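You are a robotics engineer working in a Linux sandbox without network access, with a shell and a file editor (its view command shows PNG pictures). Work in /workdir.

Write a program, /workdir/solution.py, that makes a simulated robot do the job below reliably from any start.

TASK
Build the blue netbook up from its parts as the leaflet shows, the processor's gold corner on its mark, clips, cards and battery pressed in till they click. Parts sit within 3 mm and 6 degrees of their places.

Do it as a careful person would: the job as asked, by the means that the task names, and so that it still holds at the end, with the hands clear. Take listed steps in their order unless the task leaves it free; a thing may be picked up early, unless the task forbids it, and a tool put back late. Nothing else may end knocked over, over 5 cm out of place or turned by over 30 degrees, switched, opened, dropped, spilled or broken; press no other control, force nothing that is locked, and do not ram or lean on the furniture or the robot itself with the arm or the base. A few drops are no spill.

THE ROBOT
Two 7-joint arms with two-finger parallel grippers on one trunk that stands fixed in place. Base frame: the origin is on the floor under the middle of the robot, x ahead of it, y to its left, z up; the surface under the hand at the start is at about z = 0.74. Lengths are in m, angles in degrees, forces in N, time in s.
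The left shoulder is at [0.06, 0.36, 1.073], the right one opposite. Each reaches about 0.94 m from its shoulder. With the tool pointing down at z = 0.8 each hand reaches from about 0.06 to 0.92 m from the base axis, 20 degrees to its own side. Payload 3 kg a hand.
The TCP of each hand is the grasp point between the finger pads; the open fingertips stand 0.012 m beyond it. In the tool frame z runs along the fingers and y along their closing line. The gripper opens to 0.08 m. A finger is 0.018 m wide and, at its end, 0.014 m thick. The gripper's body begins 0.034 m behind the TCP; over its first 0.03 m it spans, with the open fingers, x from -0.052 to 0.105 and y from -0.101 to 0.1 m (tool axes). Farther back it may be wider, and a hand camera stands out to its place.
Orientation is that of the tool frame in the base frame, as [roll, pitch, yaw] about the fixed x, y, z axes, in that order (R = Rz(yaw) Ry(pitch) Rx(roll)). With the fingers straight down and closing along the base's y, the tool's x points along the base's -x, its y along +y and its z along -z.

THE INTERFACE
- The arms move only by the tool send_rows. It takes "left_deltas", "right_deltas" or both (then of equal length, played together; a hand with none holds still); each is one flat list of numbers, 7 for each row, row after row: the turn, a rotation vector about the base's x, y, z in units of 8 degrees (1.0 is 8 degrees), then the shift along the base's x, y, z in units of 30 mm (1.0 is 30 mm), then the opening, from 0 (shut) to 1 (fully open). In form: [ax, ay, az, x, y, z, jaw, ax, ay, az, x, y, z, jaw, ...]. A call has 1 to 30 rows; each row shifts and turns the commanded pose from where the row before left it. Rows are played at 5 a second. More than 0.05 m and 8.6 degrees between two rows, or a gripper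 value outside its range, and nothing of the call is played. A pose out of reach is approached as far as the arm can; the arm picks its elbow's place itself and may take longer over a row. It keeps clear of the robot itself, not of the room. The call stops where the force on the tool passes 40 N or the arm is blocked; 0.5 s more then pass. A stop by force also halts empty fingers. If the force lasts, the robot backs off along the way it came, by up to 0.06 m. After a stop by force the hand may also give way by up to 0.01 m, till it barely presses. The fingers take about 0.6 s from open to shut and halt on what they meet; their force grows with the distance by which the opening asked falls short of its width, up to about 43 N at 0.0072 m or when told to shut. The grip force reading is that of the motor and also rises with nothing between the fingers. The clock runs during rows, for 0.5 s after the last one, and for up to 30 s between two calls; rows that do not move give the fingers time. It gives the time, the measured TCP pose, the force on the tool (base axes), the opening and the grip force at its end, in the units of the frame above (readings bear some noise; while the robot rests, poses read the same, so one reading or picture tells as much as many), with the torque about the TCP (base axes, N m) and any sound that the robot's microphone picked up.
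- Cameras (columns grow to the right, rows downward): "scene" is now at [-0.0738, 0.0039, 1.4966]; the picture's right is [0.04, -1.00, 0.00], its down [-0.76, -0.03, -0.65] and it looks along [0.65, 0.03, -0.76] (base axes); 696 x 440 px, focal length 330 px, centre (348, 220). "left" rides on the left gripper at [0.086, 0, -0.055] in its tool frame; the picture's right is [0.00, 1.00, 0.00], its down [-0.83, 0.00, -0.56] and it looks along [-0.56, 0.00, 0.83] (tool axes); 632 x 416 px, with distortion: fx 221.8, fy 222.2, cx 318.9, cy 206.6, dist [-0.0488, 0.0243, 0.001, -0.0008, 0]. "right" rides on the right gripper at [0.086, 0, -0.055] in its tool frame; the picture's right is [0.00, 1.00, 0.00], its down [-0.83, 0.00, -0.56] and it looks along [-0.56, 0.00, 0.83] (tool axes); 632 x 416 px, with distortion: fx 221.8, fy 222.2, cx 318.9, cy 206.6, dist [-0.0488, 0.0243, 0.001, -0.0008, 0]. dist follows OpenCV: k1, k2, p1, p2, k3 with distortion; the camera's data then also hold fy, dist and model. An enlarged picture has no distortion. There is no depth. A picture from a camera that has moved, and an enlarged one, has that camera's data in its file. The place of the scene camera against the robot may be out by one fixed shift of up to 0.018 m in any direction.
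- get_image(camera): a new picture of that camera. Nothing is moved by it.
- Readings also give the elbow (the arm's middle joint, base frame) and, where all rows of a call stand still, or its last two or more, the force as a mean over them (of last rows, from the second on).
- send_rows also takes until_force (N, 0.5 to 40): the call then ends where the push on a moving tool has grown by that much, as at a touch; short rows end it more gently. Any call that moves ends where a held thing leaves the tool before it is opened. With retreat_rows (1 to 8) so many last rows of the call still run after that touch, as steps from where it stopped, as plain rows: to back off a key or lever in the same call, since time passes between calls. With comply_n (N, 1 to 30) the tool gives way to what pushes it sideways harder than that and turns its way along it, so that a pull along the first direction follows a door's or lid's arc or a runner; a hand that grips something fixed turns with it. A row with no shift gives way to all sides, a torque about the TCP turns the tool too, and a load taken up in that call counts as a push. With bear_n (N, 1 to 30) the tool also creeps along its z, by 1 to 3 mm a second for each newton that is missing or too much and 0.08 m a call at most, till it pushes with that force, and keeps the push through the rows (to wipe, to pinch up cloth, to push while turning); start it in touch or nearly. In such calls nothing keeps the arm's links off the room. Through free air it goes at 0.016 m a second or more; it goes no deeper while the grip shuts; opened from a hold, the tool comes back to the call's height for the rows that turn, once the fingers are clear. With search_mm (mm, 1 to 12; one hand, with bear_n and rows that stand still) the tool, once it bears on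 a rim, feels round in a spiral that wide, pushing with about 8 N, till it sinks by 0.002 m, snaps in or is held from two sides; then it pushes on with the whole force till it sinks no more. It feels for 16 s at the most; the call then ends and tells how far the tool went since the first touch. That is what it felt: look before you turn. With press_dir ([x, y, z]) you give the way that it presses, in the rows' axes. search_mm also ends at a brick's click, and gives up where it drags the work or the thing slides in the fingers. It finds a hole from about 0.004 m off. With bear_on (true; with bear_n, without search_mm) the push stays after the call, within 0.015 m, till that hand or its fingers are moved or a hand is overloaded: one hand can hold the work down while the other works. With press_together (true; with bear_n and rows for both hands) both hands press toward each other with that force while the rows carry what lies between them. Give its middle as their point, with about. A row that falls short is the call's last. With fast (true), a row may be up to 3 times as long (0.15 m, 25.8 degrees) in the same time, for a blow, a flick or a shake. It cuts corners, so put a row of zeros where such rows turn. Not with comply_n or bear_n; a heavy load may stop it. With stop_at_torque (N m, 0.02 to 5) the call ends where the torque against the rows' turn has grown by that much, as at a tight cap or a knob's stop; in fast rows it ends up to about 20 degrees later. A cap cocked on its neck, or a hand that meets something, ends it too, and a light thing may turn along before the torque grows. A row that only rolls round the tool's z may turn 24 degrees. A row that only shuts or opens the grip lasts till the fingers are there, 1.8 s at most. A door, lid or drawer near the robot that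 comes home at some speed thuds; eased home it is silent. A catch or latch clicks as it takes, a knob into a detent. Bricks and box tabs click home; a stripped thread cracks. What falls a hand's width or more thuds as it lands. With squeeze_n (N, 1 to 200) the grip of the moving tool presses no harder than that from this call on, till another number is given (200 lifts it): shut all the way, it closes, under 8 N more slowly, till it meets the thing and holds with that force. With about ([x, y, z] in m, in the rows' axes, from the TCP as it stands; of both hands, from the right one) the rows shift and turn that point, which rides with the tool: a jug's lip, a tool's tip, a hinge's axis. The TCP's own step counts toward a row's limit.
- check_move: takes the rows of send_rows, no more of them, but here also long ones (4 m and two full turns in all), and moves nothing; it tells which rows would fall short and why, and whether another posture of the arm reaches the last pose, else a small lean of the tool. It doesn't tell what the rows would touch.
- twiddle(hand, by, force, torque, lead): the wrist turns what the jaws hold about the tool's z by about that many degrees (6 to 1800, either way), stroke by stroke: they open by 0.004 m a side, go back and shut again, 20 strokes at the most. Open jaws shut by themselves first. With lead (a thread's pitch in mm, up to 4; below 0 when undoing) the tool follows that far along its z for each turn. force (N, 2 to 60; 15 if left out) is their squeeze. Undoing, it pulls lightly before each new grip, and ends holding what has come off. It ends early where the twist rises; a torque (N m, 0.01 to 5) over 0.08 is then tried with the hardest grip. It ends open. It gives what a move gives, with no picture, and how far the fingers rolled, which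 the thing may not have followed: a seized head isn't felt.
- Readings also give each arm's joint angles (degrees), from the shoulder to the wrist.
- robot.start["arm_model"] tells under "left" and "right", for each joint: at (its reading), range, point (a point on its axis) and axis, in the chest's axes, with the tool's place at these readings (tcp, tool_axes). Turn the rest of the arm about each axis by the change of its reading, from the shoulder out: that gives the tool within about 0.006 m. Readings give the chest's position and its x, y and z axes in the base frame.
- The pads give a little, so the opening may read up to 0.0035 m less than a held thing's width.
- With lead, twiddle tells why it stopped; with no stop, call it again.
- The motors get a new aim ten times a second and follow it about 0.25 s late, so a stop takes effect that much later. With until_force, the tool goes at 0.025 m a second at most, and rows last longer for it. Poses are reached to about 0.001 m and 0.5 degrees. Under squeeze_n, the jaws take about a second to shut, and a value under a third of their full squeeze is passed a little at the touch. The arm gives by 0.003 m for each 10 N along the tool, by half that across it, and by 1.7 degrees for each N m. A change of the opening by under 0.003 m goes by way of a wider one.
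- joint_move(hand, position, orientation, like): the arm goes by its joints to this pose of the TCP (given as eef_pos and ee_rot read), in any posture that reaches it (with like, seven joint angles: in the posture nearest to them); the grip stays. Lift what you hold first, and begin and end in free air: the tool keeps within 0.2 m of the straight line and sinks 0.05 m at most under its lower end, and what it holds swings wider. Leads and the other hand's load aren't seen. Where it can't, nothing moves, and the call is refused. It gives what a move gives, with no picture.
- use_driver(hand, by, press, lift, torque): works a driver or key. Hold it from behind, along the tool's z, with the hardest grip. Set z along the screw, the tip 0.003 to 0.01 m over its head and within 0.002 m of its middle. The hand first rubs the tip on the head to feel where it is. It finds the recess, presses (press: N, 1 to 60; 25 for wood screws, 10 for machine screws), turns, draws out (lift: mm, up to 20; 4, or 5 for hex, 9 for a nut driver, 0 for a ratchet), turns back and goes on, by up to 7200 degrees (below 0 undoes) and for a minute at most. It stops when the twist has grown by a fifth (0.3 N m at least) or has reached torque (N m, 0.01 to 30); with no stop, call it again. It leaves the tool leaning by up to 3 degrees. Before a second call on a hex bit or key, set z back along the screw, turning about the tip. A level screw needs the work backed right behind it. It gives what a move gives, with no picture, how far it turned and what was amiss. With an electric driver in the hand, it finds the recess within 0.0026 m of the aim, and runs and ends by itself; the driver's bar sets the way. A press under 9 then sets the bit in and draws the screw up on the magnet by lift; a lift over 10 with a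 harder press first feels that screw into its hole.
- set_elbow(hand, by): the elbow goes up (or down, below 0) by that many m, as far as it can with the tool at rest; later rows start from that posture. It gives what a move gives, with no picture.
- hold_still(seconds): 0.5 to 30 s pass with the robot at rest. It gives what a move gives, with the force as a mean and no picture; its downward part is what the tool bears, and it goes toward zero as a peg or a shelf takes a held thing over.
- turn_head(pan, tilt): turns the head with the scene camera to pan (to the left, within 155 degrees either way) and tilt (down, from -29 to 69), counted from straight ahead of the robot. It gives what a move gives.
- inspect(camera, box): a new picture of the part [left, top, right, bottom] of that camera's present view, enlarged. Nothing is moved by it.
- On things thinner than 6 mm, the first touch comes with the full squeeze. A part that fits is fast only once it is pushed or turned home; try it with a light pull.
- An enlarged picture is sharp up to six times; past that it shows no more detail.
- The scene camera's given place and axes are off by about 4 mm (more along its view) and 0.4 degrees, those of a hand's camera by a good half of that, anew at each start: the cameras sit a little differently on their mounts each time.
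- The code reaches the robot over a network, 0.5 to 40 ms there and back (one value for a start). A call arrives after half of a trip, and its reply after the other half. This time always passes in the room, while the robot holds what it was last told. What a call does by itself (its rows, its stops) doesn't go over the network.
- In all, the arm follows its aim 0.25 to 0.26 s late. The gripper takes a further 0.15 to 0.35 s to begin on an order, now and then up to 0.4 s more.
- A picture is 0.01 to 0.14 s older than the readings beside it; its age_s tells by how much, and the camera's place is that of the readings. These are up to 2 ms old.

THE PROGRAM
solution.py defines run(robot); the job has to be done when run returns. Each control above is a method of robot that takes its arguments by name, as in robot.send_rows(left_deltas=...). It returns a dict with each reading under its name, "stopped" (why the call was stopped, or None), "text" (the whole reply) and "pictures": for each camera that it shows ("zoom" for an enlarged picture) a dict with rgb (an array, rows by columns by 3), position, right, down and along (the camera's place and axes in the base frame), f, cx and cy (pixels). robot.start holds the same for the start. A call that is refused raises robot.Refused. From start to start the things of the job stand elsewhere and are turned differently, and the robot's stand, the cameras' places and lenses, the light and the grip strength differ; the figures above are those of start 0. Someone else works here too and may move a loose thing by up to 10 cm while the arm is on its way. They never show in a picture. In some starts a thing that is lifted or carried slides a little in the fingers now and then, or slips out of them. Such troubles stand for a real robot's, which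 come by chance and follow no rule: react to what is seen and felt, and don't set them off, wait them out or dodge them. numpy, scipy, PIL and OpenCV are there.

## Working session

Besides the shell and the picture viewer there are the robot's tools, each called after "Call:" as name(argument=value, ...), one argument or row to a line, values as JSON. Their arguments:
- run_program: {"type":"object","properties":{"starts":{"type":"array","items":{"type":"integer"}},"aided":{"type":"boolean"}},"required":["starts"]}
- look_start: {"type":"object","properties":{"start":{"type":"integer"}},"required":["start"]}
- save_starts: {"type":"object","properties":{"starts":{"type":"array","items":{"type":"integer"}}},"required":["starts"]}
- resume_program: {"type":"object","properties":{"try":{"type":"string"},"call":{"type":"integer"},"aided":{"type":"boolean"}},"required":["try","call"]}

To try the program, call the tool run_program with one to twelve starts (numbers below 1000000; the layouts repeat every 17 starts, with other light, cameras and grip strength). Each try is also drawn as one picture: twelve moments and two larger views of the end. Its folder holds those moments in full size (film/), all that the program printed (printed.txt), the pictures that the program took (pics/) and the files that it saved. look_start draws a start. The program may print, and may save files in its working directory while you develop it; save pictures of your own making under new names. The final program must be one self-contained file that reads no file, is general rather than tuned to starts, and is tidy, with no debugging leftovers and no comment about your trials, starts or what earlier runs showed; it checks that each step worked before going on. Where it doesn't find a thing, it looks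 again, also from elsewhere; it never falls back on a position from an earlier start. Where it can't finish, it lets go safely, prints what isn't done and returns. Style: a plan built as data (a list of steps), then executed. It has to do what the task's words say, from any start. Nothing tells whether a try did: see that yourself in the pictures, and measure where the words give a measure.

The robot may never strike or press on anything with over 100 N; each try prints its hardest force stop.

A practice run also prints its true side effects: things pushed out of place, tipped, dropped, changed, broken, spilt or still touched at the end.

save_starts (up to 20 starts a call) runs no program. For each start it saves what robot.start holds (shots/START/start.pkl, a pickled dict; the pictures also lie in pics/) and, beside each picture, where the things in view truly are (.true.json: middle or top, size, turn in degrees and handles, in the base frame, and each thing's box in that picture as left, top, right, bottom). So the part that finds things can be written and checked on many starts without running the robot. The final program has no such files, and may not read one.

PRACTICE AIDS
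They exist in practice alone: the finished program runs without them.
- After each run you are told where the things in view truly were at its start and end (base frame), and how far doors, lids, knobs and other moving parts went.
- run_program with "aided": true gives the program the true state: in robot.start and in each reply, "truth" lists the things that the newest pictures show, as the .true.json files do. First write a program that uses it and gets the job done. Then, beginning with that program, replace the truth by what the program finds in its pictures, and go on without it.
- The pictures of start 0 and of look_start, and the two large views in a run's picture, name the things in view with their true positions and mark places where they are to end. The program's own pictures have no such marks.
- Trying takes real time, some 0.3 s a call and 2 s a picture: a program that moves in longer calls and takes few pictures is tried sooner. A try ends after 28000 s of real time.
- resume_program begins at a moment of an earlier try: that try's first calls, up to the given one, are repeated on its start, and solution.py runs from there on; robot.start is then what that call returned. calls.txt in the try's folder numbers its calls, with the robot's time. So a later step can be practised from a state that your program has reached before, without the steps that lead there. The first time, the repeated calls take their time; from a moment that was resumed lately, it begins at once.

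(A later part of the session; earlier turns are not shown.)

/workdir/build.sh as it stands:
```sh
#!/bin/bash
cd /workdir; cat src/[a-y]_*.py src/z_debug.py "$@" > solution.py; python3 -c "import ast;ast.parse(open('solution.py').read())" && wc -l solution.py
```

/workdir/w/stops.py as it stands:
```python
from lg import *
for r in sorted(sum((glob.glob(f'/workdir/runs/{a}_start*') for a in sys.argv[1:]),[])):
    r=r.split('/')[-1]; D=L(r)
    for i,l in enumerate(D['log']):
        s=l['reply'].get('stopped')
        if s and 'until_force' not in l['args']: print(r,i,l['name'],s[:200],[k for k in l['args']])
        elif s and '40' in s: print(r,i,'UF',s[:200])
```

View /workdir/w/a.png

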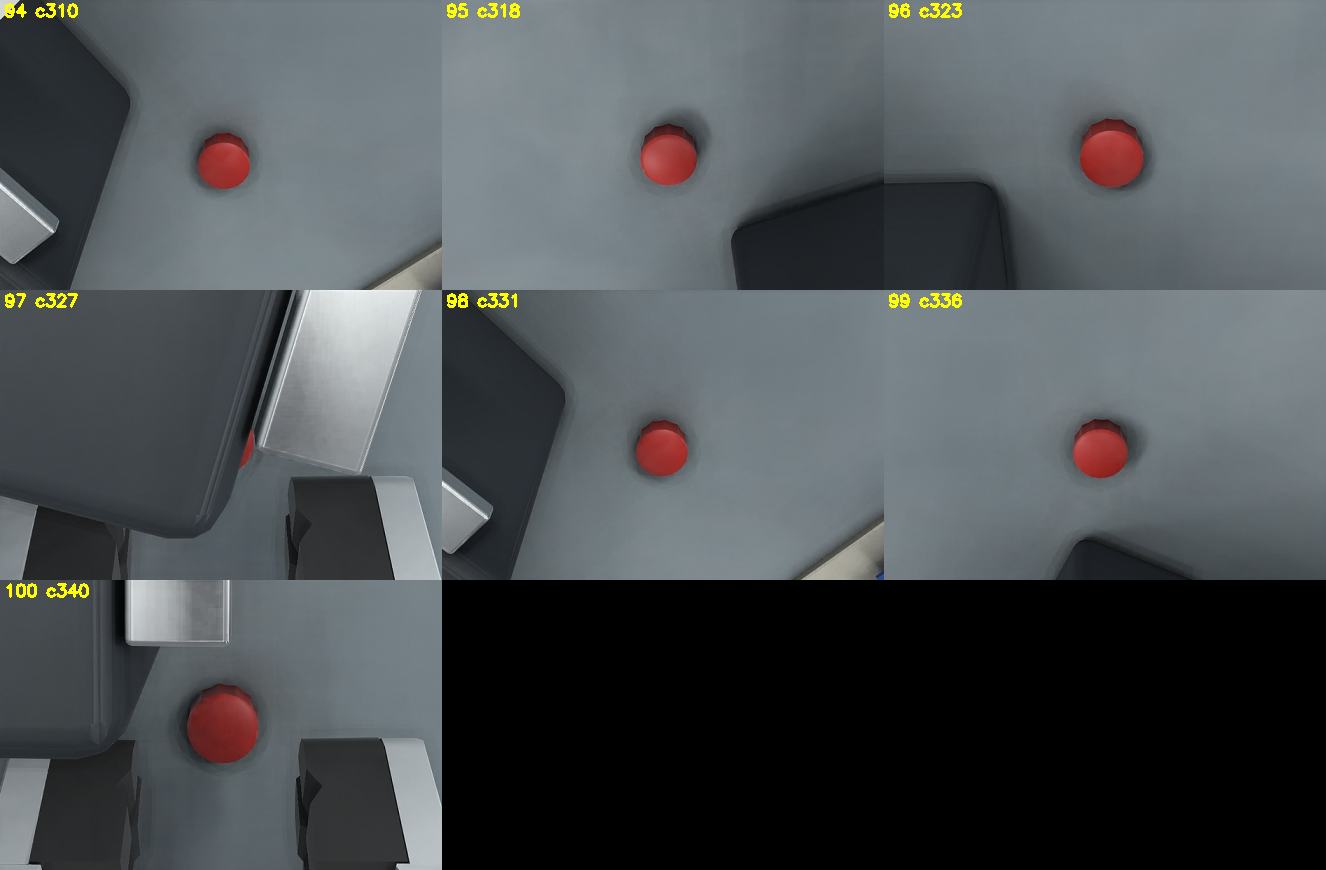

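```bash
cd /workdir; ./build.sh; wc -l solution.py; cat src/f_ways.py
```

```text
1786 solution.py
1786 solution.py


# ---------------------------------------------------------------- choosing a way

PITCHES = (0, 8, -8, 15, -15, 22, -22, 30, -30, 37, -37, 42, -42)  # how far a hand may lean about its closing line


@dataclass
class Hold:
    """How an arm takes hold of a part.

    hand: the hand's pose on the part. lift: how much higher than that the fingers have to stay.
    gap: how much wider than the part they are open on their way down.
    """
    cost: float
    arm: Arm
    grip: tuple
    hand: np.ndarray
    lift: float
    gap: float


@dataclass
class Move:
    """A part's way to a goal: the holds at its beginning and at its end."""
    pick: Hold
    place: Hold

    @property
    def cost(self):
        return self.pick.cost + self.place.cost


def leaning(pitch):
    """A hand that leans about its closing line, with its lowest edge where its tips would be."""
    if not pitch:
        return np.eye(4)
    return rigid((0, 0, 0.9), turn([0, pitch, 0])) @ at(0.9 / np.sin(np.radians(pitch)) - 9 * np.sign(pitch))


def touch_points(thing):
    """Where fingertips could rest on a part, as frames on it: first its middle or its crest, then round its edge."""
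    top, points = np.array(KINDS[thing.name].top), thing.shape.surface
    if tilt_of(thing.pose) > 20:
        points = apply(thing.pose, points)
        return [[inv(thing.pose) @ at(*points[points[:, 2] > points[:, 2].max() - 1].mean(0))]]
    face = points[np.abs(points[:, 2] - top[2]) < 2]
    rim = [face[(face @ turn([0, 0, heading])[:, 0] + face[:, 2]).argmax()] for heading in range(0, 360, 45)]
    return [[at(*top)], [at(*point + 3.5 * (top - point) / norm(top - point)) for point in rim]]


def across(thing):
    """The grips that lie about level on a part as it is, each with the upright hand's pose at its middle."""
    kind, up = KINDS[thing.name], thing.pose[2, :3]
    yaw = np.degrees(np.arctan2(up[1], up[0])) if kind.turns == ROUND else 0
    lines = [(grip, turn([0, 0, grip[3] + yaw])[:, 1]) for grip in kind.grips]
    lines.append(((*kind.top[:2], kind.top[2] / 2, None, kind.top[2]), np.array([0, 0, 1])))
    for (grip, line), sign in product(lines, (1, -1)):
        if abs(line @ up) < 0.42:
            side = np.cross(sign * line, up) / norm(np.cross(line, up))
            yield grip, rigid(grip[:3], np.c_[side, sign * line, np.cross(side, sign * line)])


def tipping(thing, hold):
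    """How to lean the hand for letting go of a part low over the table and nearly face up, as (cost, pose)."""
    points, options = apply(inv(hold.hand), thing.shape.points), []
    boxes = [*HAND_BODY, *finger_boxes(hold.grip[4] + 4)]
    for roll, pitch in product((0, 18, -18), range(-30, 80, 10)):
        hand = twist([0, 0, 0, roll, pitch, 0])
        bottom = apply(hand, points)[:, 2].min()
        height = max(TABLE - bottom, intrusion(hand, boxes, points[:0]) + 3)
        fall, tilt = height + bottom - TABLE, tilt_of(hand @ inv(hold.hand))
        cost = np.interp(tilt, (25, 70, 180), (0, 6, 50)) + fall / 25 + tilt_of(hand) / 40
        options.append((cost, raised(hand, height)))
    return min(options, key=itemgetter(0))


def best_move(picks, places):
    return min((Move(picks[key], places[key]) for key in picks if key in places), key=attrgetter('cost'), default=None)


class Planner(Bench):
    """Finds the holds and ways that the arms can manage among the things on the table."""

    random = np.random.default_rng(0)  # so that a nudge that did nothing isn't repeated

    def judge(self, thing, pose):
        """A function that tells, for a hand near that pose, its strain and how far its fingers are in the way."""
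        wide, close = (points[norm(points[:, :2] - pose[:2, 3], axis=1) < reach] for points, reach in
                       ((self.obstacles(thing), 230), (self.obstacles(thing, 35), 130)))
        close = close[norm(close[:, :2] - pose[:2, 3], axis=1) > 2.5]  # a pin in the part's own hole is no hindrance
        wide = np.unique(np.ceil(wide / [6, 6, 3]) - [0.5, 0.5, 0], axis=0) * [6, 6, 3]

        def rate(arm, hand, opening):
            strain = arm.strain(hand)
            squeeze = intrusion(hand, HAND_BODY, wide) if np.isfinite(strain) else np.inf
            if squeeze > 4:
                return np.inf, np.inf
            return (strain + max(0, squeeze + 2) + (tilt_of(hand) / 16) ** 2,
                    max(0, intrusion(hand, finger_boxes(opening), close)))

        return rate

    def holds(self, thing, pose, grips, turns, gap, leeway):
        """The holds that can be reached on a part at a pose; of those that differ by a turn of the part, the best."""
        rate, holds = self.judge(thing, pose), {}
        spins = [at(yaw=360 * k / turns) for k in range(turns)]
        for (rank, grip), pitch, flip in product(enumerate(grips), PITCHES, (0, 180) if turns == 1 else (0,)):
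            hand = at(*grip[:3], grip[3] + flip) @ leaning(pitch)
            for arm, spin in product(self.arms, spins):
                strain, lift = rate(arm, pose @ spin @ hand, grip[4] + gap)
                cost = strain + lift + (rank + abs(pitch) / 20) / 2 + 0.4 * arm.parked
                key = arm, rank, pitch, flip
                if lift <= leeway(grip) and (key not in holds or cost < holds[key].cost):
                    holds[key] = Hold(cost, arm, grip, spin @ hand, lift, gap)
        return holds

    def picks(self, thing, pose):
        """The holds by which a part can be taken from a pose."""
        kind = KINDS[thing.name]
        holds = self.holds(thing, pose, kind.grips, kind.turns, 8, lambda grip: max(0.3, kind.top[2] - grip[2] - 2.5))
        for hold in holds.values():
            hold.cost += 2 * thing.failed[hold.grip] + 2 * thing.failed[hold.grip, hold.arm]
        return holds

    def places(self, thing, pose):
        """The holds by which a part can be put at a pose."""
        kind = KINDS[thing.name]
        return self.holds(thing, pose, kind.grips, kind.turns, 2.6, lambda grip: 7.5)

    def pinches(self, thing):
        """The holds on a part that lies askew or overturned, by as much of its sides as stands clear."""
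        rate, reach = self.judge(thing, thing.pose), thing.shape.radius / 2
        pitches, shifts = (0, 12, -12, 23, -23, 33, 40), (0, 0.6, -0.6, 1, -1)
        for (grip, upright), pitch, shift in product(across(thing), pitches, shifts):
            hand = upright @ twist([0, 0, 0, 0, pitch, 0]) @ at(shift * np.clip(reach, 5, 14))
            x, y, z = apply(inv(hand), thing.shape.surface).T
            top = min(z[(np.abs(x) < 7.5) & (side * y > grip[4] / 2 - 0.7)].max(initial=-99) for side in (1, -1))
            hand = hand @ at(z=top - 4)
            for arm, gap in product(self.arms if top > -99 and z[np.abs(x) < 40].max() < top + 35 else (), (8, 5)):
                strain, lift = rate(arm, thing.pose @ hand, grip[4] + gap)
                if lift < 2.5:
                    cost = strain / 2 + lift + abs(shift) + (8 - gap) / 3 + 0.4 * arm.parked + 3 * thing.failed[grip]
                    yield Hold(cost, arm, grip, hand, lift, gap)

    def righting(self, thing):
        """A pinch, and the pose over bare table at which to let go of the part then; or None."""
        options = [(hold, *tipping(thing, hold)) for hold in self.pinches(thing) if thing.failed[hold.grip] < 3]
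        for hold, _, lean in sorted(options, key=lambda option: option[0].cost + option[1])[:6]:
            arm, ways = hold.arm, []
            spots = islice(self.spots(thing, np.array([500, 230 * arm.sign])), 40)
            for place in {tuple(apply(spot, thing.shape.middle)[:2].round()) for spot in spots}:
                rate = self.judge(thing, at(*place))
                for hand in (at(*place, 0, yaw) @ lean for yaw in range(0, 360, 30)):
                    inward = 1 + np.cos(np.arctan2(hand[1, 2], hand[0, 2]) - np.radians(arm.azimuth(place)))
                    ways.append((sum(rate(arm, hand, hold.grip[4] + 4)) + inward * (tilt_of(hand) / 20) ** 2, hand))
            cost, hand = min(ways, key=itemgetter(0), default=(np.inf, None))
            if np.isfinite(cost):
                return hold, hand @ inv(hold.hand)
        return None

    def touch(self, thing, goal):
        """The best way to keep the shut fingertips on a part from where it is to a goal, at its middle if possible."""
        rate = self.judge(thing, goal)
        for points in touch_points(thing):
            holds = []
            for point in points:
                for hold in self.holds(thing, thing.pose @ point, [(0, 0, 0, 0, 0)], ROUND, 0, lambda grip: 1).values():
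                    hold.hand = point @ hold.hand
                    hold.cost += sum(rate(hold.arm, goal @ hold.hand, 0))
                    holds += [hold] if np.isfinite(hold.cost) else []
            if holds:
                return min(holds, key=attrgetter('cost'))
        return None

    def spots(self, thing, near):
        """Poses at which a part could lie on bare table, the nearest to a point first."""
        others = [other for other in self.things if other is not thing]
        points = np.vstack([self.marks, self.obstacles(thing)[::3]])
        shape, taken = thing.shape, []
        for x, y in sorted(product(range(370, 760, 20), range(-400, 401, 20)), key=lambda p: norm(p - near[:2])):
            if any(norm(np.subtract(p, (x, y))) < 50 for p in taken) or any(o.covers((x, y, 0), 20) for o in others):
                continue
            for yaw in [0] if KINDS[thing.name].turns == ROUND else range(0, 360, 30):
                pose = at(x, y, TABLE - shape.low[2], yaw) @ at(*-shape.middle[:2])
                if not Thing(thing.name, pose).covers(points, 24).any():
                    taken.append((x, y))
                    yield pose

    def relay(self, thing, picks, places, near):
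        """A move to a spot on the table from where the part can go on, as (cost of both, move, spot)."""
        best = np.inf, None, None
        for count, spot in enumerate(islice(self.spots(thing, near), 100)):
            first = best_move(picks, self.places(thing, spot))
            second = first and best_move(self.picks(thing, spot), places)
            if second and first.cost + second.cost < best[0]:
                best = first.cost + second.cost, first, spot
            if best[1] and count > 20:
                break
        return best

    def pick_cost(self, thing, pose):
        return min((hold.cost for hold in self.picks(thing, pose).values()), default=np.inf)

    def slide(self, thing, options):
        """The first of some goals, as (cost, goal), to which a part can be slid, as (touch, goal); or None."""
        for cost, goal in sorted(options, key=itemgetter(0))[:8]:
            hold = np.isfinite(cost) and self.touch(thing, goal)
            if hold:
                return hold, goal
        return None

    def within_bounds(self, thing, pose):
        """Whether a part can slide to a pose without crossing the rim of the chassis."""
        points = apply(pose, thing.shape.points)
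        if self.chassis.covers(thing.middle):
            return self.chassis.covers(points, -5).all()
        return not self.chassis.covers(points).any()

    def drag(self, thing):
        """A slide over clear ground to where a part can be gripped, or None."""
        points = self.obstacles(thing, 35)
        points = np.vstack([self.marks[:0 if thing.pose[2, 3] > TABLE + 5 else None],
                            points[points[:, 2] > thing.corners()[:, 2].min() + 1]])
        points, options = points[~thing.covers(points, 14)], []
        for heading in range(0, 360, 30):
            way = [at(*turn([0, 0, heading])[:, 0] * distance) @ thing.pose for distance in range(20, 180, 20)]
            way = takewhile(lambda pose: not Thing(thing.name, pose).covers(points, 3).any(), way)
            way = [pose for pose in way if self.within_bounds(thing, pose)]
            for count, (nearly, goal) in enumerate(zip(way, way[1:])):
                if self.picks(thing, nearly):
                    cost = self.pick_cost(thing, goal)
                    options.append((cost + count / 2, goal))
                    if cost < 1:
                        break
        return self.slide(thing, options)

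    def nudge(self, thing):
        """A short slide, over low things if need be, to where a part has more room; or None."""
        points, heights, options = self.obstacles(thing, 35), apply(thing.pose, thing.shape.points)[:, 2], []
        tall = points[points[:, 2] > heights.max()]
        for heading in range(0, 360, 30):
            for distance in (15, 25, 35, 45):
                shift = at(*turn([0, 0, heading])[:, 0] * distance)
                there = Thing(thing.name, shift @ thing.level(TABLE + thing.shape.middle[2]))
                rest = points[there.covers(points), 2].max(initial=TABLE)
                if rest > heights.min() + 8 or (norm(tall[:, :2] - there.middle[:2], axis=1) < 12).any():
                    break
                if self.within_bounds(thing, shift @ thing.pose):
                    cost = self.pick_cost(thing, raised(there.pose, rest - TABLE)) + max(0, rest - heights.min()) / 2
                    cost += there.covers(self.marks, 20).sum() / 8 + distance / 15 + self.random.uniform(0, 4)
                    options.append((cost, shift @ thing.pose))
        return self.slide(thing, options)

    def hindrance(self, thing):
        """A loose part without which the thing could be gripped or slid, or None."""
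        loose = [other for other in self.things if other is not thing and not other.built_in]
        for other in sorted(loose, key=lambda other: norm(other.corners()[:, :2] - thing.middle[:2], axis=1).min())[:3]:
            self.things.remove(other)
            helps = self.picks(thing, thing.pose) or self.drag(thing)
            self.things.append(other)
            if helps:
                return other
        return None
```

Call:
run_program(
  starts=[48,53],
)

```text
start 48: the simulator could not run this start; take another

start 53: the simulator could not run this start; take another
```

```bash
cd /workdir; df -h . /tmp | cat; free -m; du -sh runs shots w; ls runs | tail -5; ls runs/027* 2>/dev/null; ps aux --sort=-%mem | head -5
```

```text
Filesystem      Size  Used Avail Use% Mounted on
/dev/vda        252G  2.4G   79G   3% /
/dev/vda        252G  2.4G   79G   3% /
               total        used        free      shared  buff/cache   available
Mem:            3984         324        3368          13         524        3660
Swap:              0           0           0
833M	runs
59M	shots
15M	w
026_start53
026_start57
026_start59
027_start48
027_start53
runs/027_start48:
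pics
printed.txt
solution.py

runs/027_start53:
pics
printed.txt
solution.py
USER       PID %CPU %MEM    VSZ   RSS TTY      STAT START   TIME COMMAND
root         1  0.9  0.3  66212 13712 ?        S<Ll 12:30   0:20 /process_api --firecracker-init --addr 0.0.0.0:2024 --max-ws-buffer-size 32768 --block-local-connections --log-vsock-port 5002 --control-vsock-port 5001 --listen-vsock-port 2024 --tcp-readiness-only --auth-required
agent     1239  0.0  0.1   5772  4700 ?        Ss   12:31   0:00 bash /dev/fd/3
agent     1975  0.0  0.1   7112  4232 ?        R    13:08   0:00 ps aux --sort=-%mem
```

```bash
cd /workdir; for s in 48 53; do cat runs/027_start$s/printed.txt; ls runs/027_start$s/pics | wc -l; ls -la --time-style=full-iso runs/027_start$s/pics | tail -2; done; cat src/z_debug.py
```

```text
404
-rw-r--r-- 1 agent agent    196 1970-01-01 00:00:00.000000000 +0000 749_zoom.json
-rw-r--r-- 1 agent agent 307940 1970-01-01 00:00:00.000000000 +0000 749_zoom.png
Setback: the fan isn't where it was.
Setback: the fan can't be got at.
374
-rw-r--r-- 1 agent agent    200 1970-01-01 00:00:00.000000000 +0000 663_zoom.json
-rw-r--r-- 1 agent agent 276225 1970-01-01 00:00:00.000000000 +0000 663_zoom.png


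# ---------------------------------------------------------------- DEV ONLY
import pickle, time, traceback, sys
np.set_printoptions(suppress=True, precision=2, linewidth=250)
LOG, NOTES, FITS = [], [], []
def six(T): return np.r_[T[:3, 3], turn_of(T[:3, :3])]
def note(*a):
    NOTES.append('%4d %4.0f ' % (len(LOG), next((l['reply']['time_s'] for l in LOG[::-1] if 'time_s' in l['reply']), 0)) + ' '.join('%.2f' % x if isinstance(x, float) else str(x) for x in a))
class Spy:
    def __init__(s, robot): s._r = robot; s.start = robot.start; s.Refused = robot.Refused
    def __getattr__(s, name):
        def call(**k):
            r = getattr(s._r, name)(**k)
            LOG.append(dict(name=name, args=k, reply={a: b for a, b in r.items() if a != 'pictures'}))
            return r
        return call
_view_init, _fit, _run = View.__init__, fit, run
def _vi(self, picture, given, mount, gain, robot):
    _view_init(self, picture, given, mount, gain, robot); self.call = len(LOG); self.gain = gain
View.__init__ = _vi
def fit(shape, pose, views, spread, others=(), pivot=None):
    r = _fit(shape, pose, views, spread, others, pivot); nm = {id(v): k for k, v in SHAPES.items()}
    FITS.append(dict(call=len(LOG), note=len(NOTES), by=sys._getframe(1).f_code.co_name, name=nm.get(id(shape), 'chassis'), start=pose, pose=r[0], share=r[1], spread=spread, pivot=pivot, others=[(nm.get(id(s)), p) for s, p in others],
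                     views=[dict(call=v.call, pose=v.pose, given=v.given, gain=v.gain, robot=[p for _, p in v.robot]) for v in views]))
    return r
def run(robot):
    t0 = time.time()
    try: _run(Spy(robot))
    except Exception: NOTES.append(traceback.format_exc()); print(traceback.format_exc()[-600:])
    finally:
        open('notes.txt', 'w').write('\n'.join(NOTES) + '\n'); pickle.dump(dict(log=LOG, fits=FITS), open('log.pkl', 'wb'))
        print('real %.0f cpu %.0f calls %d' % (time.time() - t0, time.process_time(), len(LOG)))
_advance, T0 = Builder.advance, time.time()
def _adv(self, *a):
    if time.time() - T0 > 7200: raise RuntimeError('dev time limit')
    return _advance(self, *a)
Builder.advance = _adv
```

Call:
run_program(
  starts=[65,70,31],
)

```text
start 65: the program ran to its end; ended at 1061 s after 807 calls; force stops 1, the hardest at 40 N; side effects: none; picture: runs/028_start65/film.png
truly, at the start (base frame, m): blue netbook chassis middle [0.561, -0.045, 0.753], turned 90.0 degrees; green main board middle [0.742, 0.06, 0.758], turned 95.0 degrees; netbook processor middle [0.612, -0.236, 0.753], turned -89.0 degrees; blower fan middle [0.674, 0.23, 0.745], turned -152.0 degrees; blower fan middle [0.684, 0.149, 0.745], turned -83.0 degrees; copper heat sink middle [0.488, 0.209, 0.75], turned -50.0 degrees; purple usb board middle [0.615, -0.352, 0.755], turned -89.0 degrees; yellow clock cell middle [0.614, -0.294, 0.753], turned -89.0 degrees; grey netbook speaker middle [0.696, -0.26, 0.745], turned -105.0 degrees; grey netbook speaker middle [0.73, -0.358, 0.745], turned -125.0 degrees; red retaining clip middle [0.684, -0.175, 0.743], turned 159.0 degrees; red retaining clip middle [0.535, -0.437, 0.743], turned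 -171.0 degrees; blue memory module middle [0.499, -0.25, 0.753], turned -89.0 degrees; blue memory module middle [0.501, -0.344, 0.753], turned -89.0 degrees; black storage card middle [0.556, -0.245, 0.753], turned -89.0 degrees; red wireless card middle [0.558, -0.335, 0.753], turned -89.0 degrees
truly, at the end (base frame, m): blue netbook chassis middle [0.558, -0.046, 0.753], turned 90.0 degrees; green main board middle [0.567, -0.046, 0.758], turned 90.0 degrees; netbook processor middle [0.567, -0.046, 0.757], turned 89.0 degrees; blower fan middle [0.511, -0.006, 0.755], turned 89.0 degrees; blower fan middle [0.511, -0.086, 0.755], turned 90.0 degrees; copper heat sink middle [0.527, -0.046, 0.757], turned 90.0 degrees; purple usb board middle [0.494, -0.149, 0.76], turned 90.0 degrees; yellow clock cell middle [0.524, -0.148, 0.76], turned -74.0 degrees; grey netbook speaker middle [0.624, -0.151, 0.755], turned -90.0 degrees; grey netbook speaker middle [0.624, 0.059, 0.755], turned 90.0 degrees; red retaining clip middle [0.567, -0.072, 0.764], turned -112.0 degrees; red retaining clip middle [0.567, -0.02, 0.764], turned -7.0 degrees; blue memory module middle [0.561, -0.116, 0.758], turned 90.0 degrees; blue memory module middle [0.561, 0.024, 0.758], turned 90.0 degrees; black storage card middle [0.492, 0.055, 0.762], turned 90.0 degrees; red wireless card middle [0.523, 0.055, 0.762], turned 90.0 degrees
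Setback: the clip has moved.
All the parts are in.
real 1223 cpu 105 calls 807

start 70: the program ran to its end; ended at 1229 s after 903 calls; force stops 0; side effects: none; picture: runs/028_start70/film.png
truly, at the start (base frame, m): blue netbook chassis middle [0.631, 0.058, 0.753], turned -91.0 degrees; green main board middle [0.795, 0.306, 0.758], turned -90.0 degrees; netbook processor middle [0.658, -0.138, 0.753], turned -87.0 degrees; blower fan middle [0.904, 0.335, 0.745], turned -74.0 degrees; blower fan middle [0.725, 0.275, 0.745], turned -84.0 degrees; copper heat sink middle [0.588, 0.31, 0.746], turned 31.0 degrees; purple usb board middle [0.664, -0.254, 0.755], turned -87.0 degrees; yellow clock cell middle [0.661, -0.196, 0.753], turned -87.0 degrees; grey netbook speaker middle [0.792, -0.195, 0.745], turned -79.0 degrees; grey netbook speaker middle [0.803, -0.108, 0.745], turned -20.0 degrees; red retaining clip middle [0.563, -0.311, 0.743], turned -100.0 degrees; red retaining clip middle [0.452, 0.063, 0.743], turned 15.0 degrees; blue memory module middle [0.545, -0.155, 0.753], turned -87.0 degrees; blue memory module middle [0.549, -0.249, 0.753], turned -87.0 degrees; black storage card middle [0.601, -0.149, 0.753], turned -87.0 degrees; red wireless card middle [0.606, -0.239, 0.753], turned -87.0 degrees
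truly, at the end (base frame, m): blue netbook chassis middle [0.633, 0.063, 0.753], turned -91.0 degrees; green main board middle [0.623, 0.062, 0.758], turned -91.0 degrees; netbook processor middle [0.623, 0.062, 0.757], turned -91.0 degrees; blower fan middle [0.679, 0.021, 0.755], turned -92.0 degrees; blower fan middle [0.681, 0.101, 0.755], turned -92.0 degrees; copper heat sink middle [0.663, 0.061, 0.757], turned -92.0 degrees; purple usb board middle [0.7, 0.164, 0.76], turned -91.0 degrees; yellow clock cell middle [0.67, 0.164, 0.76], turned -58.0 degrees; grey netbook speaker middle [0.564, -0.041, 0.755], turned -91.0 degrees; grey netbook speaker middle [0.57, 0.17, 0.755], turned 88.0 degrees; red retaining clip middle [0.623, 0.036, 0.764], turned -177.0 degrees; red retaining clip middle [0.624, 0.088, 0.764], turned 133.0 degrees; blue memory module middle [0.631, 0.132, 0.758], turned -91.0 degrees; blue memory module middle [0.628, -0.008, 0.758], turned -92.0 degrees; black storage card middle [0.697, -0.04, 0.762], turned -92.0 degrees; red wireless card middle [0.666, -0.039, 0.762], turned -92.0 degrees
All the parts are in.
real 1404 cpu 152 calls 903

start 31: the program ran to its end; ended at 1035 s after 790 calls; force stops 0; side effects: none; picture: runs/028_start31/film.png
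truly, at the start (base frame, m): blue netbook chassis middle [0.561, -0.045, 0.753], turned 90.0 degrees; green main board middle [0.742, 0.06, 0.758], turned 95.0 degrees; netbook processor middle [0.612, -0.236, 0.753], turned -89.0 degrees; blower fan middle [0.674, 0.23, 0.745], turned -152.0 degrees; blower fan middle [0.684, 0.148, 0.745], turned -83.0 degrees; copper heat sink middle [0.488, 0.209, 0.75], turned -50.0 degrees; purple usb board middle [0.615, -0.352, 0.755], turned -89.0 degrees; yellow clock cell middle [0.614, -0.294, 0.753], turned -89.0 degrees; grey netbook speaker middle [0.696, -0.26, 0.745], turned -105.0 degrees; grey netbook speaker middle [0.73, -0.358, 0.745], turned -125.0 degrees; red retaining clip middle [0.684, -0.176, 0.743], turned 159.0 degrees; red retaining clip middle [0.534, -0.437, 0.743], turned -171.0 degrees; blue memory module middle [0.499, -0.25, 0.753], turned -89.0 degrees; blue memory module middle [0.501, -0.344, 0.753], turned -89.0 degrees; black storage card middle [0.556, -0.246, 0.753], turned -89.0 degrees; red wireless card middle [0.558, -0.336, 0.753], turned -89.0 degrees
truly, at the end (base frame, m): blue netbook chassis middle [0.56, -0.048, 0.753], turned 90.0 degrees; green main board middle [0.569, -0.048, 0.758], turned 90.0 degrees; netbook processor middle [0.569, -0.048, 0.757], turned 90.0 degrees; blower fan middle [0.513, -0.009, 0.755], turned 90.0 degrees; blower fan middle [0.513, -0.088, 0.755], turned 90.0 degrees; copper heat sink middle [0.529, -0.048, 0.757], turned 90.0 degrees; purple usb board middle [0.496, -0.151, 0.76], turned 90.0 degrees; yellow clock cell middle [0.527, -0.15, 0.76], turned -73.0 degrees; grey netbook speaker middle [0.627, -0.153, 0.755], turned -90.0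 degrees; grey netbook speaker middle [0.625, 0.057, 0.755], turned -90.0 degrees; red retaining clip middle [0.569, -0.074, 0.764], turned -111.0 degrees; red retaining clip middle [0.569, -0.022, 0.764], turned -127.0 degrees; blue memory module middle [0.564, -0.118, 0.758], turned 90.0 degrees; blue memory module middle [0.563, 0.022, 0.758], turned 90.0 degrees; black storage card middle [0.493, 0.052, 0.762], turned 90.0 degrees; red wireless card middle [0.524, 0.053, 0.762], turned 91.0 degrees
All the parts are in.
real 1189 cpu 110 calls 790
```

```bash
cd /workdir/w; python3 stops.py 028; awk '/STEP clip/{c++} c==2{print} /STEP memory/{if(c==2)exit}' ../runs/028_start65/notes.txt; cat cl.py replay.py st8.py lg.py
```

```text
028_start65 399 send_rows stopped in row 1 (right hand): the force on the tool passed its limit at 40 N (the readings are from after the stop); the commanded pose is now the measured one ['right_deltas']
 310  424 STEP clip (26, 0, 8.7)
 318  435  examine clip 0.98 [ 534.67 -436.95    0.19   -0.1    -1.77    0.  ] 1.77 0.72
 318  435  move right 13.94 (0, 0, 1, 0, 12) 30.00 0 0
 323  447  three [ 534.67 -436.95    0.19   -0.11   -1.81    0.  ]
 323  447  close 0.00 [ 0. -0. -0.] 0.00
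 323  447 SETBACK the clip has moved
 332  459  examine clip 0.00 [ 534.67 -436.95    0.      0.      0.      0.  ] 0.00 -0.86
 338  466   seek clip 2.48 [ 467. -430.  741.   -1.   -3.    0.]
 338  466   seek clip 2.48 [ 467. -430.  741.    1.   -1.   -0.]
 344  476  examine clip 0.92 [ 466.46 -429.57    0.33    0.47   -1.85    0.07] 1.91 0.67
 344  476  move right 0.01 (0, 0, 1, 0, 12) 0.00 0 0
 348  479  three [ 466.55 -429.59    0.32    0.3    -1.75    0.07]
 348  479  close 0.90 [-0.03 -0.26  0.  ] 0.00
 353  486  grip -1.00 [ 0.5   1.18 -0.   -0.1  -0.1   0.03] [-0.6  0.5  0. ]
 359  494   in hand 0.72 [ 0.03  0.06  0.07  0.03 -0.85 -0.  ]
 359  494   follow 0.97 [0.05 0.23 0.01]
 363  497   in hand 0.84 [ 0.03  0.07  0.07 -0.   -0.92 -0.  ]
 363  497   follow 0.95 [-0.05 -0.13  0.06]
 364  500   lower 0 [ 0.86  0.22  0.54 -0.03 -0.33  0.08] [ 0.  -0.6 -0.1] ['snap'] 2
 374  511   follow 0.98 [ 0.6   0.13 -0.06]
 374  511  examine clip 0.89 [570.31 -17.61  21.17   0.54  -1.74 165.41] 1.25 0.61
 374  511  seat clip [ 0.09  0.13  0.83 -1.15 -0.5  -0.  ] True
 374  511 STEP memory module (-70, 6, 4)
# cl.py run first last : calls in brief
from lg import *
D=L(sys.argv[1]); a,b=map(int,sys.argv[2:4])
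for i in range(a,b+1):
    l=D['log'][i-1]; r=l['reply']
    if l['name']=='inspect': print(i,'pic'); continue
    s='left' if 'left_deltas' in l['args'] or l['args'].get('hand')=='left' else 'right'; d=np.reshape(l['args'].get(s+'_deltas',[0]*7),(-1,7))
    print(i,s[0],len(d),(d[:,3:6].sum(0)*30).round(),(d[:,:3].sum(0)*8).round(),'->',(np.array(r[s+'_eef_pos'])*1000).round(),np.round(r[s+'_ee_rot']),'w%.1f'%(r[s+'_width']*1000),'J',np.round(r[s+'_joint angles']) if len(sys.argv)>4 else '',(r['stopped'] or '')[:70],r.get('heard') or '', ' '.join(x for x in r['text'].split('\n') if 'short' in x or 'reach' in x)[:200])
# replay a dev run's log through the sources it ran with; pickles the builder's state at chosen calls
import sys,pickle,glob,numpy as np,copy
from lg import *
from geo import load
class Stop(BaseException): pass
def state(run,call,src='/workdir/old/run025.py',start=None):
    D,F=pics(run); LOGGED=D['log']; G={'__name__':'sol'}
    import types; m=types.ModuleType('sol'); sys.modules['sol']=m; G=m.__dict__
    exec(compile(open(src).read(),src,'exec'),G); G['note']=G['six']=lambda *a:np.zeros(6)
    class R:
        Refused=KeyError; k=0
        start=pickle.load(open('/workdir/shots/%s/start.pkl'%run.split('_')[1],'rb'))
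        def __getattr__(s,name):
            def c(**kw):
                if R.k>=call: raise Stop
                l=LOGGED[R.k]; R.k+=1
                assert l['name']==name,(R.k,l['name'],name)
                r=dict(l['reply'])
                if name=='inspect': r['pictures']={'zoom':load(F[R.k][:-4])}
                return r
            return c
    b=G['Builder'](R())
    try:
        for step in G['PLAN']: b.perform(step)
    except Stop: pass
    return b
if __name__=='__main__':
    run,call=sys.argv[1],int(sys.argv[2]); b=state(run,call)
    pickle.dump(dict(cloud=b.cloud,marks=b.marks,things=[(t.name,t.pose,t.built_in) for t in b.things],poses=[a.pose for a in b.arms],camera=[a.camera for a in b.arms]),open(f'state_{run}_{call}.pkl','wb'))
    print(len(b.cloud),len(b.marks),[t.name for t in b.things])
from dev import *
import pickle
def note(*a): pass
class FakeRobot: pass
def restore(run,call):
    r=FakeRobot(); r.start=pickle.load(open('/workdir/shots/%s/start.pkl'%run.split('_')[1],'rb')); b=Builder(r); S=pickle.load(open(f'state_{run}_{call}.pkl','rb'))
    b.things=[Thing(*t) for t in S['things']]; b.chassis=b.things[0]; b.cloud,b.marks=S['cloud'],S['marks']; return b
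def plot(b,x0=300,x1=1050,y0=-100,y1=600,s=1.3):
    im=np.full((int((x1-x0)*s),int((y1-y0)*s),3),255,np.uint8); P=lambda p:(int((y1-p[1])*s),int((x1-p[0])*s))
    for p in b.marks: cv2.circle(im,P(p),2,(200,200,200),-1)
    for t in b.things:
        for p in apply(t.pose,t.shape.points[::3]): cv2.circle(im,P(p),0,(0,0,0),-1)
    for p in b.cloud[np.argsort(b.cloud[:,2])]: cv2.circle(im,P(p),3,tuple(int(v) for v in cv2.applyColorMap(np.uint8([[min(255,(p[2]-740)*1.2)]]),cv2.COLORMAP_JET)[0,0,::-1]),-1)
    return im
if __name__=='__main__':
    grid('a',[plot(restore(r,80)) for r in ('025_8','025_2')],2)
import pickle,sys,glob,numpy as np
np.set_printoptions(suppress=True,precision=2,linewidth=250)
def rd(r): return glob.glob(f'/workdir/runs/{r}')[0] if glob.glob(f'/workdir/runs/{r}') else glob.glob(f'/workdir/runs/{r.replace("_","_start")}')[0]
def L(r): return pickle.load(open(rd(r)+'/log.pkl','rb'))
def pics(r):
    D=L(r); F=sorted(glob.glob(rd(r)+'/pics/*_zoom.png'),key=lambda f:int(f.split('/')[-1].split('_')[0])); calls=[i+1 for i,l in enumerate(D['log']) if l['name']=='inspect']
    return D,dict(zip(calls,F))
```

```bash
cd /workdir; cat src/b_vision.py
```

```text
# ---------------------------------------------------------------- seeing

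class View:
    """An undistorted picture with its camera.

    robot: the robot's own bodies that may show in it. backdrop: the bodies on which a part that is sought may lie.
    """

    def __init__(self, picture, given, mount, gain, robot):
        self.given, self.pose, self.robot, self.backdrop = given, given @ mount, robot, ()
        self.focal, self.centre = picture['f'], np.array([picture['cx'], picture['cy']]) - 0.5
        self.rgb = (picture['rgb'] * gain).astype(np.float32)

    def project(self, points, pose=None):
        local = apply(inv(self.pose if pose is None else pose), points)
        return self.centre + self.focal * local[..., :2] / np.maximum(local[..., 2:], 1)

    def rays(self, pixels):
        return np.c_[(pixels - self.centre) / self.focal, np.ones(len(pixels))] @ self.pose[:3, :3].T

    def margin(self, pixels):
        """How far inside the picture the pixels lie."""
        return np.minimum(pixels, np.array(self.rgb.shape[1::-1]) - 1 - pixels).min(-1)

    def holds(self, pixels, margin=0):
        return self.margin(pixels) >= margin

    def pixel_size(self, point):
        return apply(inv(self.pose), point)[2] / self.focal

    def sample(self, pixels, blur=0.0):
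        image = cv2.GaussianBlur(self.rgb, (0, 0), blur) if blur > 0.3 else self.rgb
        return cv2.remap(image, pixels.astype(np.float32), None, cv2.INTER_LINEAR, borderMode=cv2.BORDER_REPLICATE)


class Edges:
    """The edges of a posed shape that a view should show, and the colour step expected at each."""

    def __init__(self, shape, pose, view, others):
        bodies, eye = [(shape, pose), *others, *view.robot], view.pose[:3, 3]
        world = apply(pose, shape.points)
        keep = np.flatnonzero(view.holds(view.project(world), 4))
        rays = world[keep] - eye
        keep = keep[(1 - cast(bodies, eye, rays)[0]) * norm(rays, axis=1) < 0.4]
        pixels = view.project(world[keep])
        along = view.project(apply(pose, shape.points[keep] + 0.1 * shape.tangents[keep])) - pixels
        normals = along[:, ::-1] * [1, -1] / (norm(along, axis=1, keepdims=True) + 1e-9)
        before, after = (cast(bodies, eye, view.rays(pixels + s * 1.2 * normals), view.backdrop)[1] for s in (-1, 1))
        clear = norm(after - before, axis=1) > 45
        self.view, self.points, self.normals = view, shape.points[keep][clear], normals[clear]
        self.before, self.after = before[clear], after[clear]
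        step = self.after - self.before
        light = step.mean(1, keepdims=True)
        # Shadows change the lightness, so it counts for less where the hue changes too.
        telling = step - light * np.interp(norm(step - light, axis=1, keepdims=True), (15, 45), (0, 0.75))
        self.steps = telling / norm(telling, axis=1, keepdims=True)
        self.contrast = (step * self.steps).sum(1)
        self.found = self.weights = None

    def across(self, pose, camera=None):
        """Each edge point's place in the picture, measured across its edge."""
        return (self.view.project(apply(pose, self.points), camera) * self.normals).sum(1)

    def profiles(self, pose, reach):
        """The strength of the expected colour step, and its merit, every half pixel across each edge."""
        offsets = np.arange(-2 * reach - 8, 2 * reach + 9) / 2
        pixels = self.view.project(apply(pose, self.points))
        strips = self.view.sample(pixels[:, None] + offsets[:, None] * self.normals[:, None], 0.6)
        rise = gaussian_filter1d(np.einsum('nkc,nc->nk', strips, self.steps), 1.5, axis=1, order=1)
        strength = (9 * rise / self.contrast[:, None])[:, 8:-8]
        unlike = ((strips[:, 4:-12] - self.before[:, None]) ** 2 + (strips[:, 12:-4] - self.after[:, None]) ** 2)
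        return strength, np.clip(strength, 0, 0.6) * (0.15 + 0.85 / (1 + unlike.sum(-1) / 70 ** 2))

    def measure(self, pose, reach):
        """Find each edge in the picture, up to reach pixels from where the pose puts it."""
        strength, merit = self.profiles(pose, reach)
        offsets = np.arange(1 - 2 * reach, 2 * reach) / 2
        left, middle, right = strength[:, :-2], strength[:, 1:-1], strength[:, 2:]
        merit = merit[:, 1:-1] * (middle > left) * (middle >= right) * np.exp(-(offsets / reach) ** 2)
        best = np.arange(len(merit)), merit.argmax(1)
        shift = (right - left)[best] / np.maximum(4 * (2 * middle - left - right)[best], 1e-6)
        self.found = self.across(pose) + offsets[best[1]] + np.clip(shift, -0.5, 0.5)
        self.weights = np.clip((middle[best] - 0.1) / 0.3, 0, 1) * (merit[best] > 0)

    def misses(self, pose, camera=None):
        return self.across(pose, camera) - self.found


def search(edges, posed):
    """The change of pose, in units of its spread, under which most edges fall on their colour steps."""
    rates = np.vstack([np.array([e.across(posed(d)) - e.across(posed(-d)) for d in np.eye(6) / 2]).T for e in edges])
    reach = int(np.clip(3 * norm(rates, axis=1).max(), 3, 80))
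    merit = np.vstack([e.profiles(posed(np.zeros(6)), reach)[1] for e in edges])
    some = slice(None, None, len(rates) // 300 + 1)
    random, best = np.random.default_rng(0), np.zeros((1, 6))
    for width in (1.2, 0.6, 0.3, 0.15, 0.07):
        table = gaussian_filter1d(merit[some], max(1, reach * width / 16), axis=1)
        trials = np.repeat(best, 3000 // len(best), 0) + width * random.standard_normal((3000, 6))
        columns = np.clip(np.rint(2 * (rates[some] @ trials.T + reach)), 0, 4 * reach).astype(int)
        score = np.take_along_axis(table, columns, 1).mean(0) * (1 - 0.004 * (trials ** 2).sum(1))
        best = trials[np.argsort(-score)[:30]]
    return best[0]


def fit(shape, pose, views, spread, others=(), pivot=None):
    """Fit a shape's edges to pictures. spread: how far it may be shifted along and turned about a pivot's axes.

    Returns the pose and the share of the visible edges that the pictures bear out.
    """
    pivot = pose @ at(*shape.middle) if pivot is None else pivot
    pixel, local = min(view.pixel_size(pivot[:3, 3]) for view in views), inv(pivot) @ pose

    def posed(change):
        return pivot @ twist(change * spread) @ local

    def residuals(change):
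        misses = np.concatenate([e.misses(posed(change)) for e in edges])
        robust = np.sign(misses) * np.sqrt(weights * np.log1p((misses / 0.7) ** 2))
        return np.r_[robust * np.sqrt(15 / (weights.sum() + 15)) / (0.4 + 0.1 / pixel), change]

    change = np.zeros(6)
    for reach in (None, 4, 3, 2):
        if reach in (None, 4):
            edges = [Edges(shape, posed(change), view, others) for view in views]
            edges = [e for e in edges if len(e.points) > 8]
        if not edges:
            return pose, 0.0
        if reach is None:
            change = search(edges, posed)
            continue
        for e in edges:
            e.measure(posed(change), reach)
        weights = np.concatenate([e.weights for e in edges])
        change = least_squares(residuals, change, method='lm', max_nfev=60).x
    agreeing = weights * (np.abs(np.concatenate([e.misses(posed(change)) for e in edges])) < 1 + 0.25 / pixel)
    return posed(change), agreeing.sum() / max(len(agreeing), 30)


def tones(rgb):
    """Lightness and two colour differences."""
    mix = np.float32([[0.33, 0.34, 0.33], [0.9, -0.9, 0], [0.45, 0.45, -0.9]])
    return rgb.astype(np.float32) @ mix.T


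def evidence(shape, pose, views, others):
    """How much better, from -1 to 1, the colours in the pictures are explained with a posed shape than without it."""
    steps, gains = np.linspace(-1.1, 1.1, 36) * shape.radius, []
    for view in views:
        eye, around = view.pose[:3, 3], [*others, *view.robot]
        points = apply(rigid(apply(pose, shape.middle), view.pose[:3, :3]), level_grid(steps, steps, 0))
        pixels, rays = view.project(points), (points - eye).reshape(-1, 3)
        (near, own), (far, behind) = cast([(shape, pose)], eye, rays), cast(around, eye, rays)
        seen, shown = view.sample(pixels).reshape(-1, 3), (near < far) & view.holds(pixels).ravel()
        a, b = (np.minimum(norm(tones(seen - colour) * [0.5, 1, 1], axis=1) / 50, 1) for colour in (behind, own))
        gains += list(np.nan_to_num(a - b)[shown])
    return sum(gains) / max(len(gains), 150 * len(views))


def top_view(views, plane, scale):
    """What the pictures show on a level grid of points, and what their backdrop would show there."""
    seen, behind = (np.tile(np.float32(GROUND), plane.shape[:2] + (1,)) for _ in range(2))
    pixels = [view.project(plane) for view in views]
    margins = np.array([view.margin(p) for view, p in zip(views, pixels)])
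    for view, p, margin in zip(views, pixels, margins):
        best, eye = (margin > 0) & (margin == margins.max(0)), view.pose[:3, 3]
        if best.any():
            seen[best] = view.sample(p, 0.4 * scale / view.pixel_size(plane[best].mean(0)))[best]
            behind[best] = cast(view.backdrop, eye, plane[best] - eye)[1]
    return tones(seen - GROUND), cv2.GaussianBlur(tones(np.nan_to_num(behind - GROUND)), (0, 0), 0.7)


def candidates(shape, views, rest, centre, half, scale, yaws, count):
    """The poses, lying flat at height rest, where the shape's top best explains what the backdrop doesn't."""
    size = int(shape.radius / scale) + 4
    xs, ys = (np.arange(-h - size * scale, h + size * scale, scale) + c for c, h in zip(centre, half))
    plane = level_grid(xs, ys, rest + shape.high[2] * 0.7)
    seen, behind = top_view(views, plane, scale)
    news = seen - behind
    correlate = partial(cv2.matchTemplate, method=cv2.TM_CCORR)

    fine = (np.arange(3 * (2 * size + 1)) - 3 * size - 1) * scale / 3
    depth, colour = shape.cast(ZENITH, level_grid(fine, fine, 0).reshape(-1, 3) + shape.middle - ZENITH)
    drawn = np.c_[tones(np.nan_to_num(colour - GROUND)), np.isfinite(depth)]
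    drawn = np.float32(drawn).reshape(len(fine), len(fine), 4)
    mixed, square = np.dstack([news, -(behind * news).sum(-1)]), np.dstack([-2 * behind, (behind ** 2).sum(-1)])
    energy, best, best_yaw = (news ** 2).sum(-1), -1.0, 0.0
    for yaw in yaws:
        spin = cv2.getRotationMatrix2D((3 * size + 1,) * 2, -yaw, 1)
        small = cv2.resize(cv2.warpAffine(drawn, spin, drawn.shape[:2]), (2 * size + 1,) * 2,
                           interpolation=cv2.INTER_AREA)
        mask = np.maximum(small[..., 3], 0.6 * cv2.dilate(small[..., 3], np.ones((5, 5))))
        pattern = cv2.GaussianBlur(small, (0, 0), 0.5)
        weighted = pattern * mask[..., None]
        light, own_light = correlate(news[..., 0], mask), weighted[..., 0].sum()
        own = (weighted * pattern)[..., :3].sum()
        if behind.any():
            own_light = own_light - correlate(behind[..., 0], weighted[..., 3])
            own = own + correlate(square, weighted * pattern[..., 3:])
        discount = 0.91 / mask.sum()
        shared = correlate(mixed, weighted) - discount * light * own_light
        score = 2 * shared / (correlate(energy, mask) + own - discount * (light ** 2 + own_light ** 2))
        best, best_yaw = np.maximum(score, best), np.where(score > best, yaw, best_yaw)
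    found = []
    for _ in range(count):
        row, column = np.unravel_index(best.argmax(), best.shape)
        pose = at(xs[column + size], ys[row + size], rest, best_yaw[row, column]) @ at(*-shape.middle[:2])
        found.append((pose, best[row, column]))
        cv2.circle(best, (int(column), int(row)), int(min(shape.high[:2] - shape.low[:2]) * 0.8 / scale), -1, -1)
    return found


def calibrate(views, chassis):
    """How a hand camera truly sits on its mount, from several pictures of the chassis.

    Returns the mount's correction, the chassis' pose and the typical miss in pixels.
    """
    shape, p = SHAPES['chassis'], np.zeros(9)

    def misses(p):
        pose = chassis @ at(p[6], p[7], 0, p[8])
        return np.concatenate([e.weights * e.misses(pose, e.view.given @ twist(p)) for e in edges])

    for spread in ((5, 5, 3, 0.2, 0.2, 1), (1.5, 1.5, 1, 0.1, 0.1, 0.4)):
        edges = []
        for view in views:
            pose, share = fit(shape, chassis @ at(p[6], p[7], 0, p[8]), [view], spread)
            if share > 0.5:
                edges.append(Edges(shape, pose, view, ()))
                edges[-1].measure(pose, 2)
                edges[-1].weights *= np.abs(edges[-1].misses(pose)) < 1
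        if len(edges) < 3:
            return np.eye(4), chassis, np.inf
        p = least_squares(lambda p: np.r_[misses(p) * 0.1, p[:3] / 3, p[3:6] / 0.2], p, method='lm').x
        for view in views:
            view.pose = view.given @ twist(p)
    return twist(p), chassis @ at(p[6], p[7], 0, p[8]), np.sqrt(np.mean(misses(p) ** 2))


def relief(first, second, origin, normal):
    """The points that stand out from a plane, from two pictures taken side by side along it."""
    eye, base = first.pose[:3, 3], second.pose[:3, 3] - first.pose[:3, 3]
    across = np.cross(normal, base) / norm(base)
    frame, scale = rigid(origin, np.c_[np.cross(across, normal), across, normal]), 1.5
    steps = np.arange(-650, 650, scale)
    plane = apply(frame, level_grid(steps, steps, 0))
    pixels = [view.project(plane) for view in (first, second)]
    grey = [np.uint8(np.clip(view.sample(p).mean(-1) * 0.8, 0, 255)) for view, p in zip((first, second), pixels)]
    matcher = cv2.StereoSGBM_create(-8, 80, 7, 300, 2500, 1, 31, 15, 200, 1)
    shift = matcher.compute(*grey) / 16
    columns, rows = np.meshgrid(*[np.arange(len(steps), dtype=np.float32)] * 2)
    a = np.float32(grey[0])
    b = cv2.remap(np.float32(grey[1]), columns - np.float32(shift), rows, cv2.INTER_LINEAR)
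    a, b = (cv2.Sobel(cv2.GaussianBlur(image, (0, 0), 1), -1, 1, 0) / 8 for image in (a, b))
    aa, bb, ab = (cv2.blur(image, (7, 7)) for image in (a * a, b * b, a * b))
    sure = (shift > -8) & (np.abs(a) > 2.5) & (2 * ab > 0.9 * (aa + bb))
    sure &= first.holds(pixels[0], 8) & (pixels[0][..., 1] < 255) & second.holds(pixels[1], 8)
    rise = shift[sure] * scale / (norm(base) + shift[sure] * scale)
    return plane[sure] + (eye - plane[sure]) * rise[:, None]


def clutter(views):
    """The places on the table that none of the pictures shows bare."""
    grid = level_grid(range(300, 1000, 6), range(-560, 560, 6), TABLE)
    bare = np.zeros(grid.shape[:2], bool)
    for view in views:
        pixels = view.project(grid)
        tone = tones(view.sample(pixels, 2) - GROUND)
        bare |= view.holds(pixels) & (np.abs(tone[..., 0] + 10) < 35) & (norm(tone[..., 1:], axis=-1) < 11)
    return grid[~bare]
```

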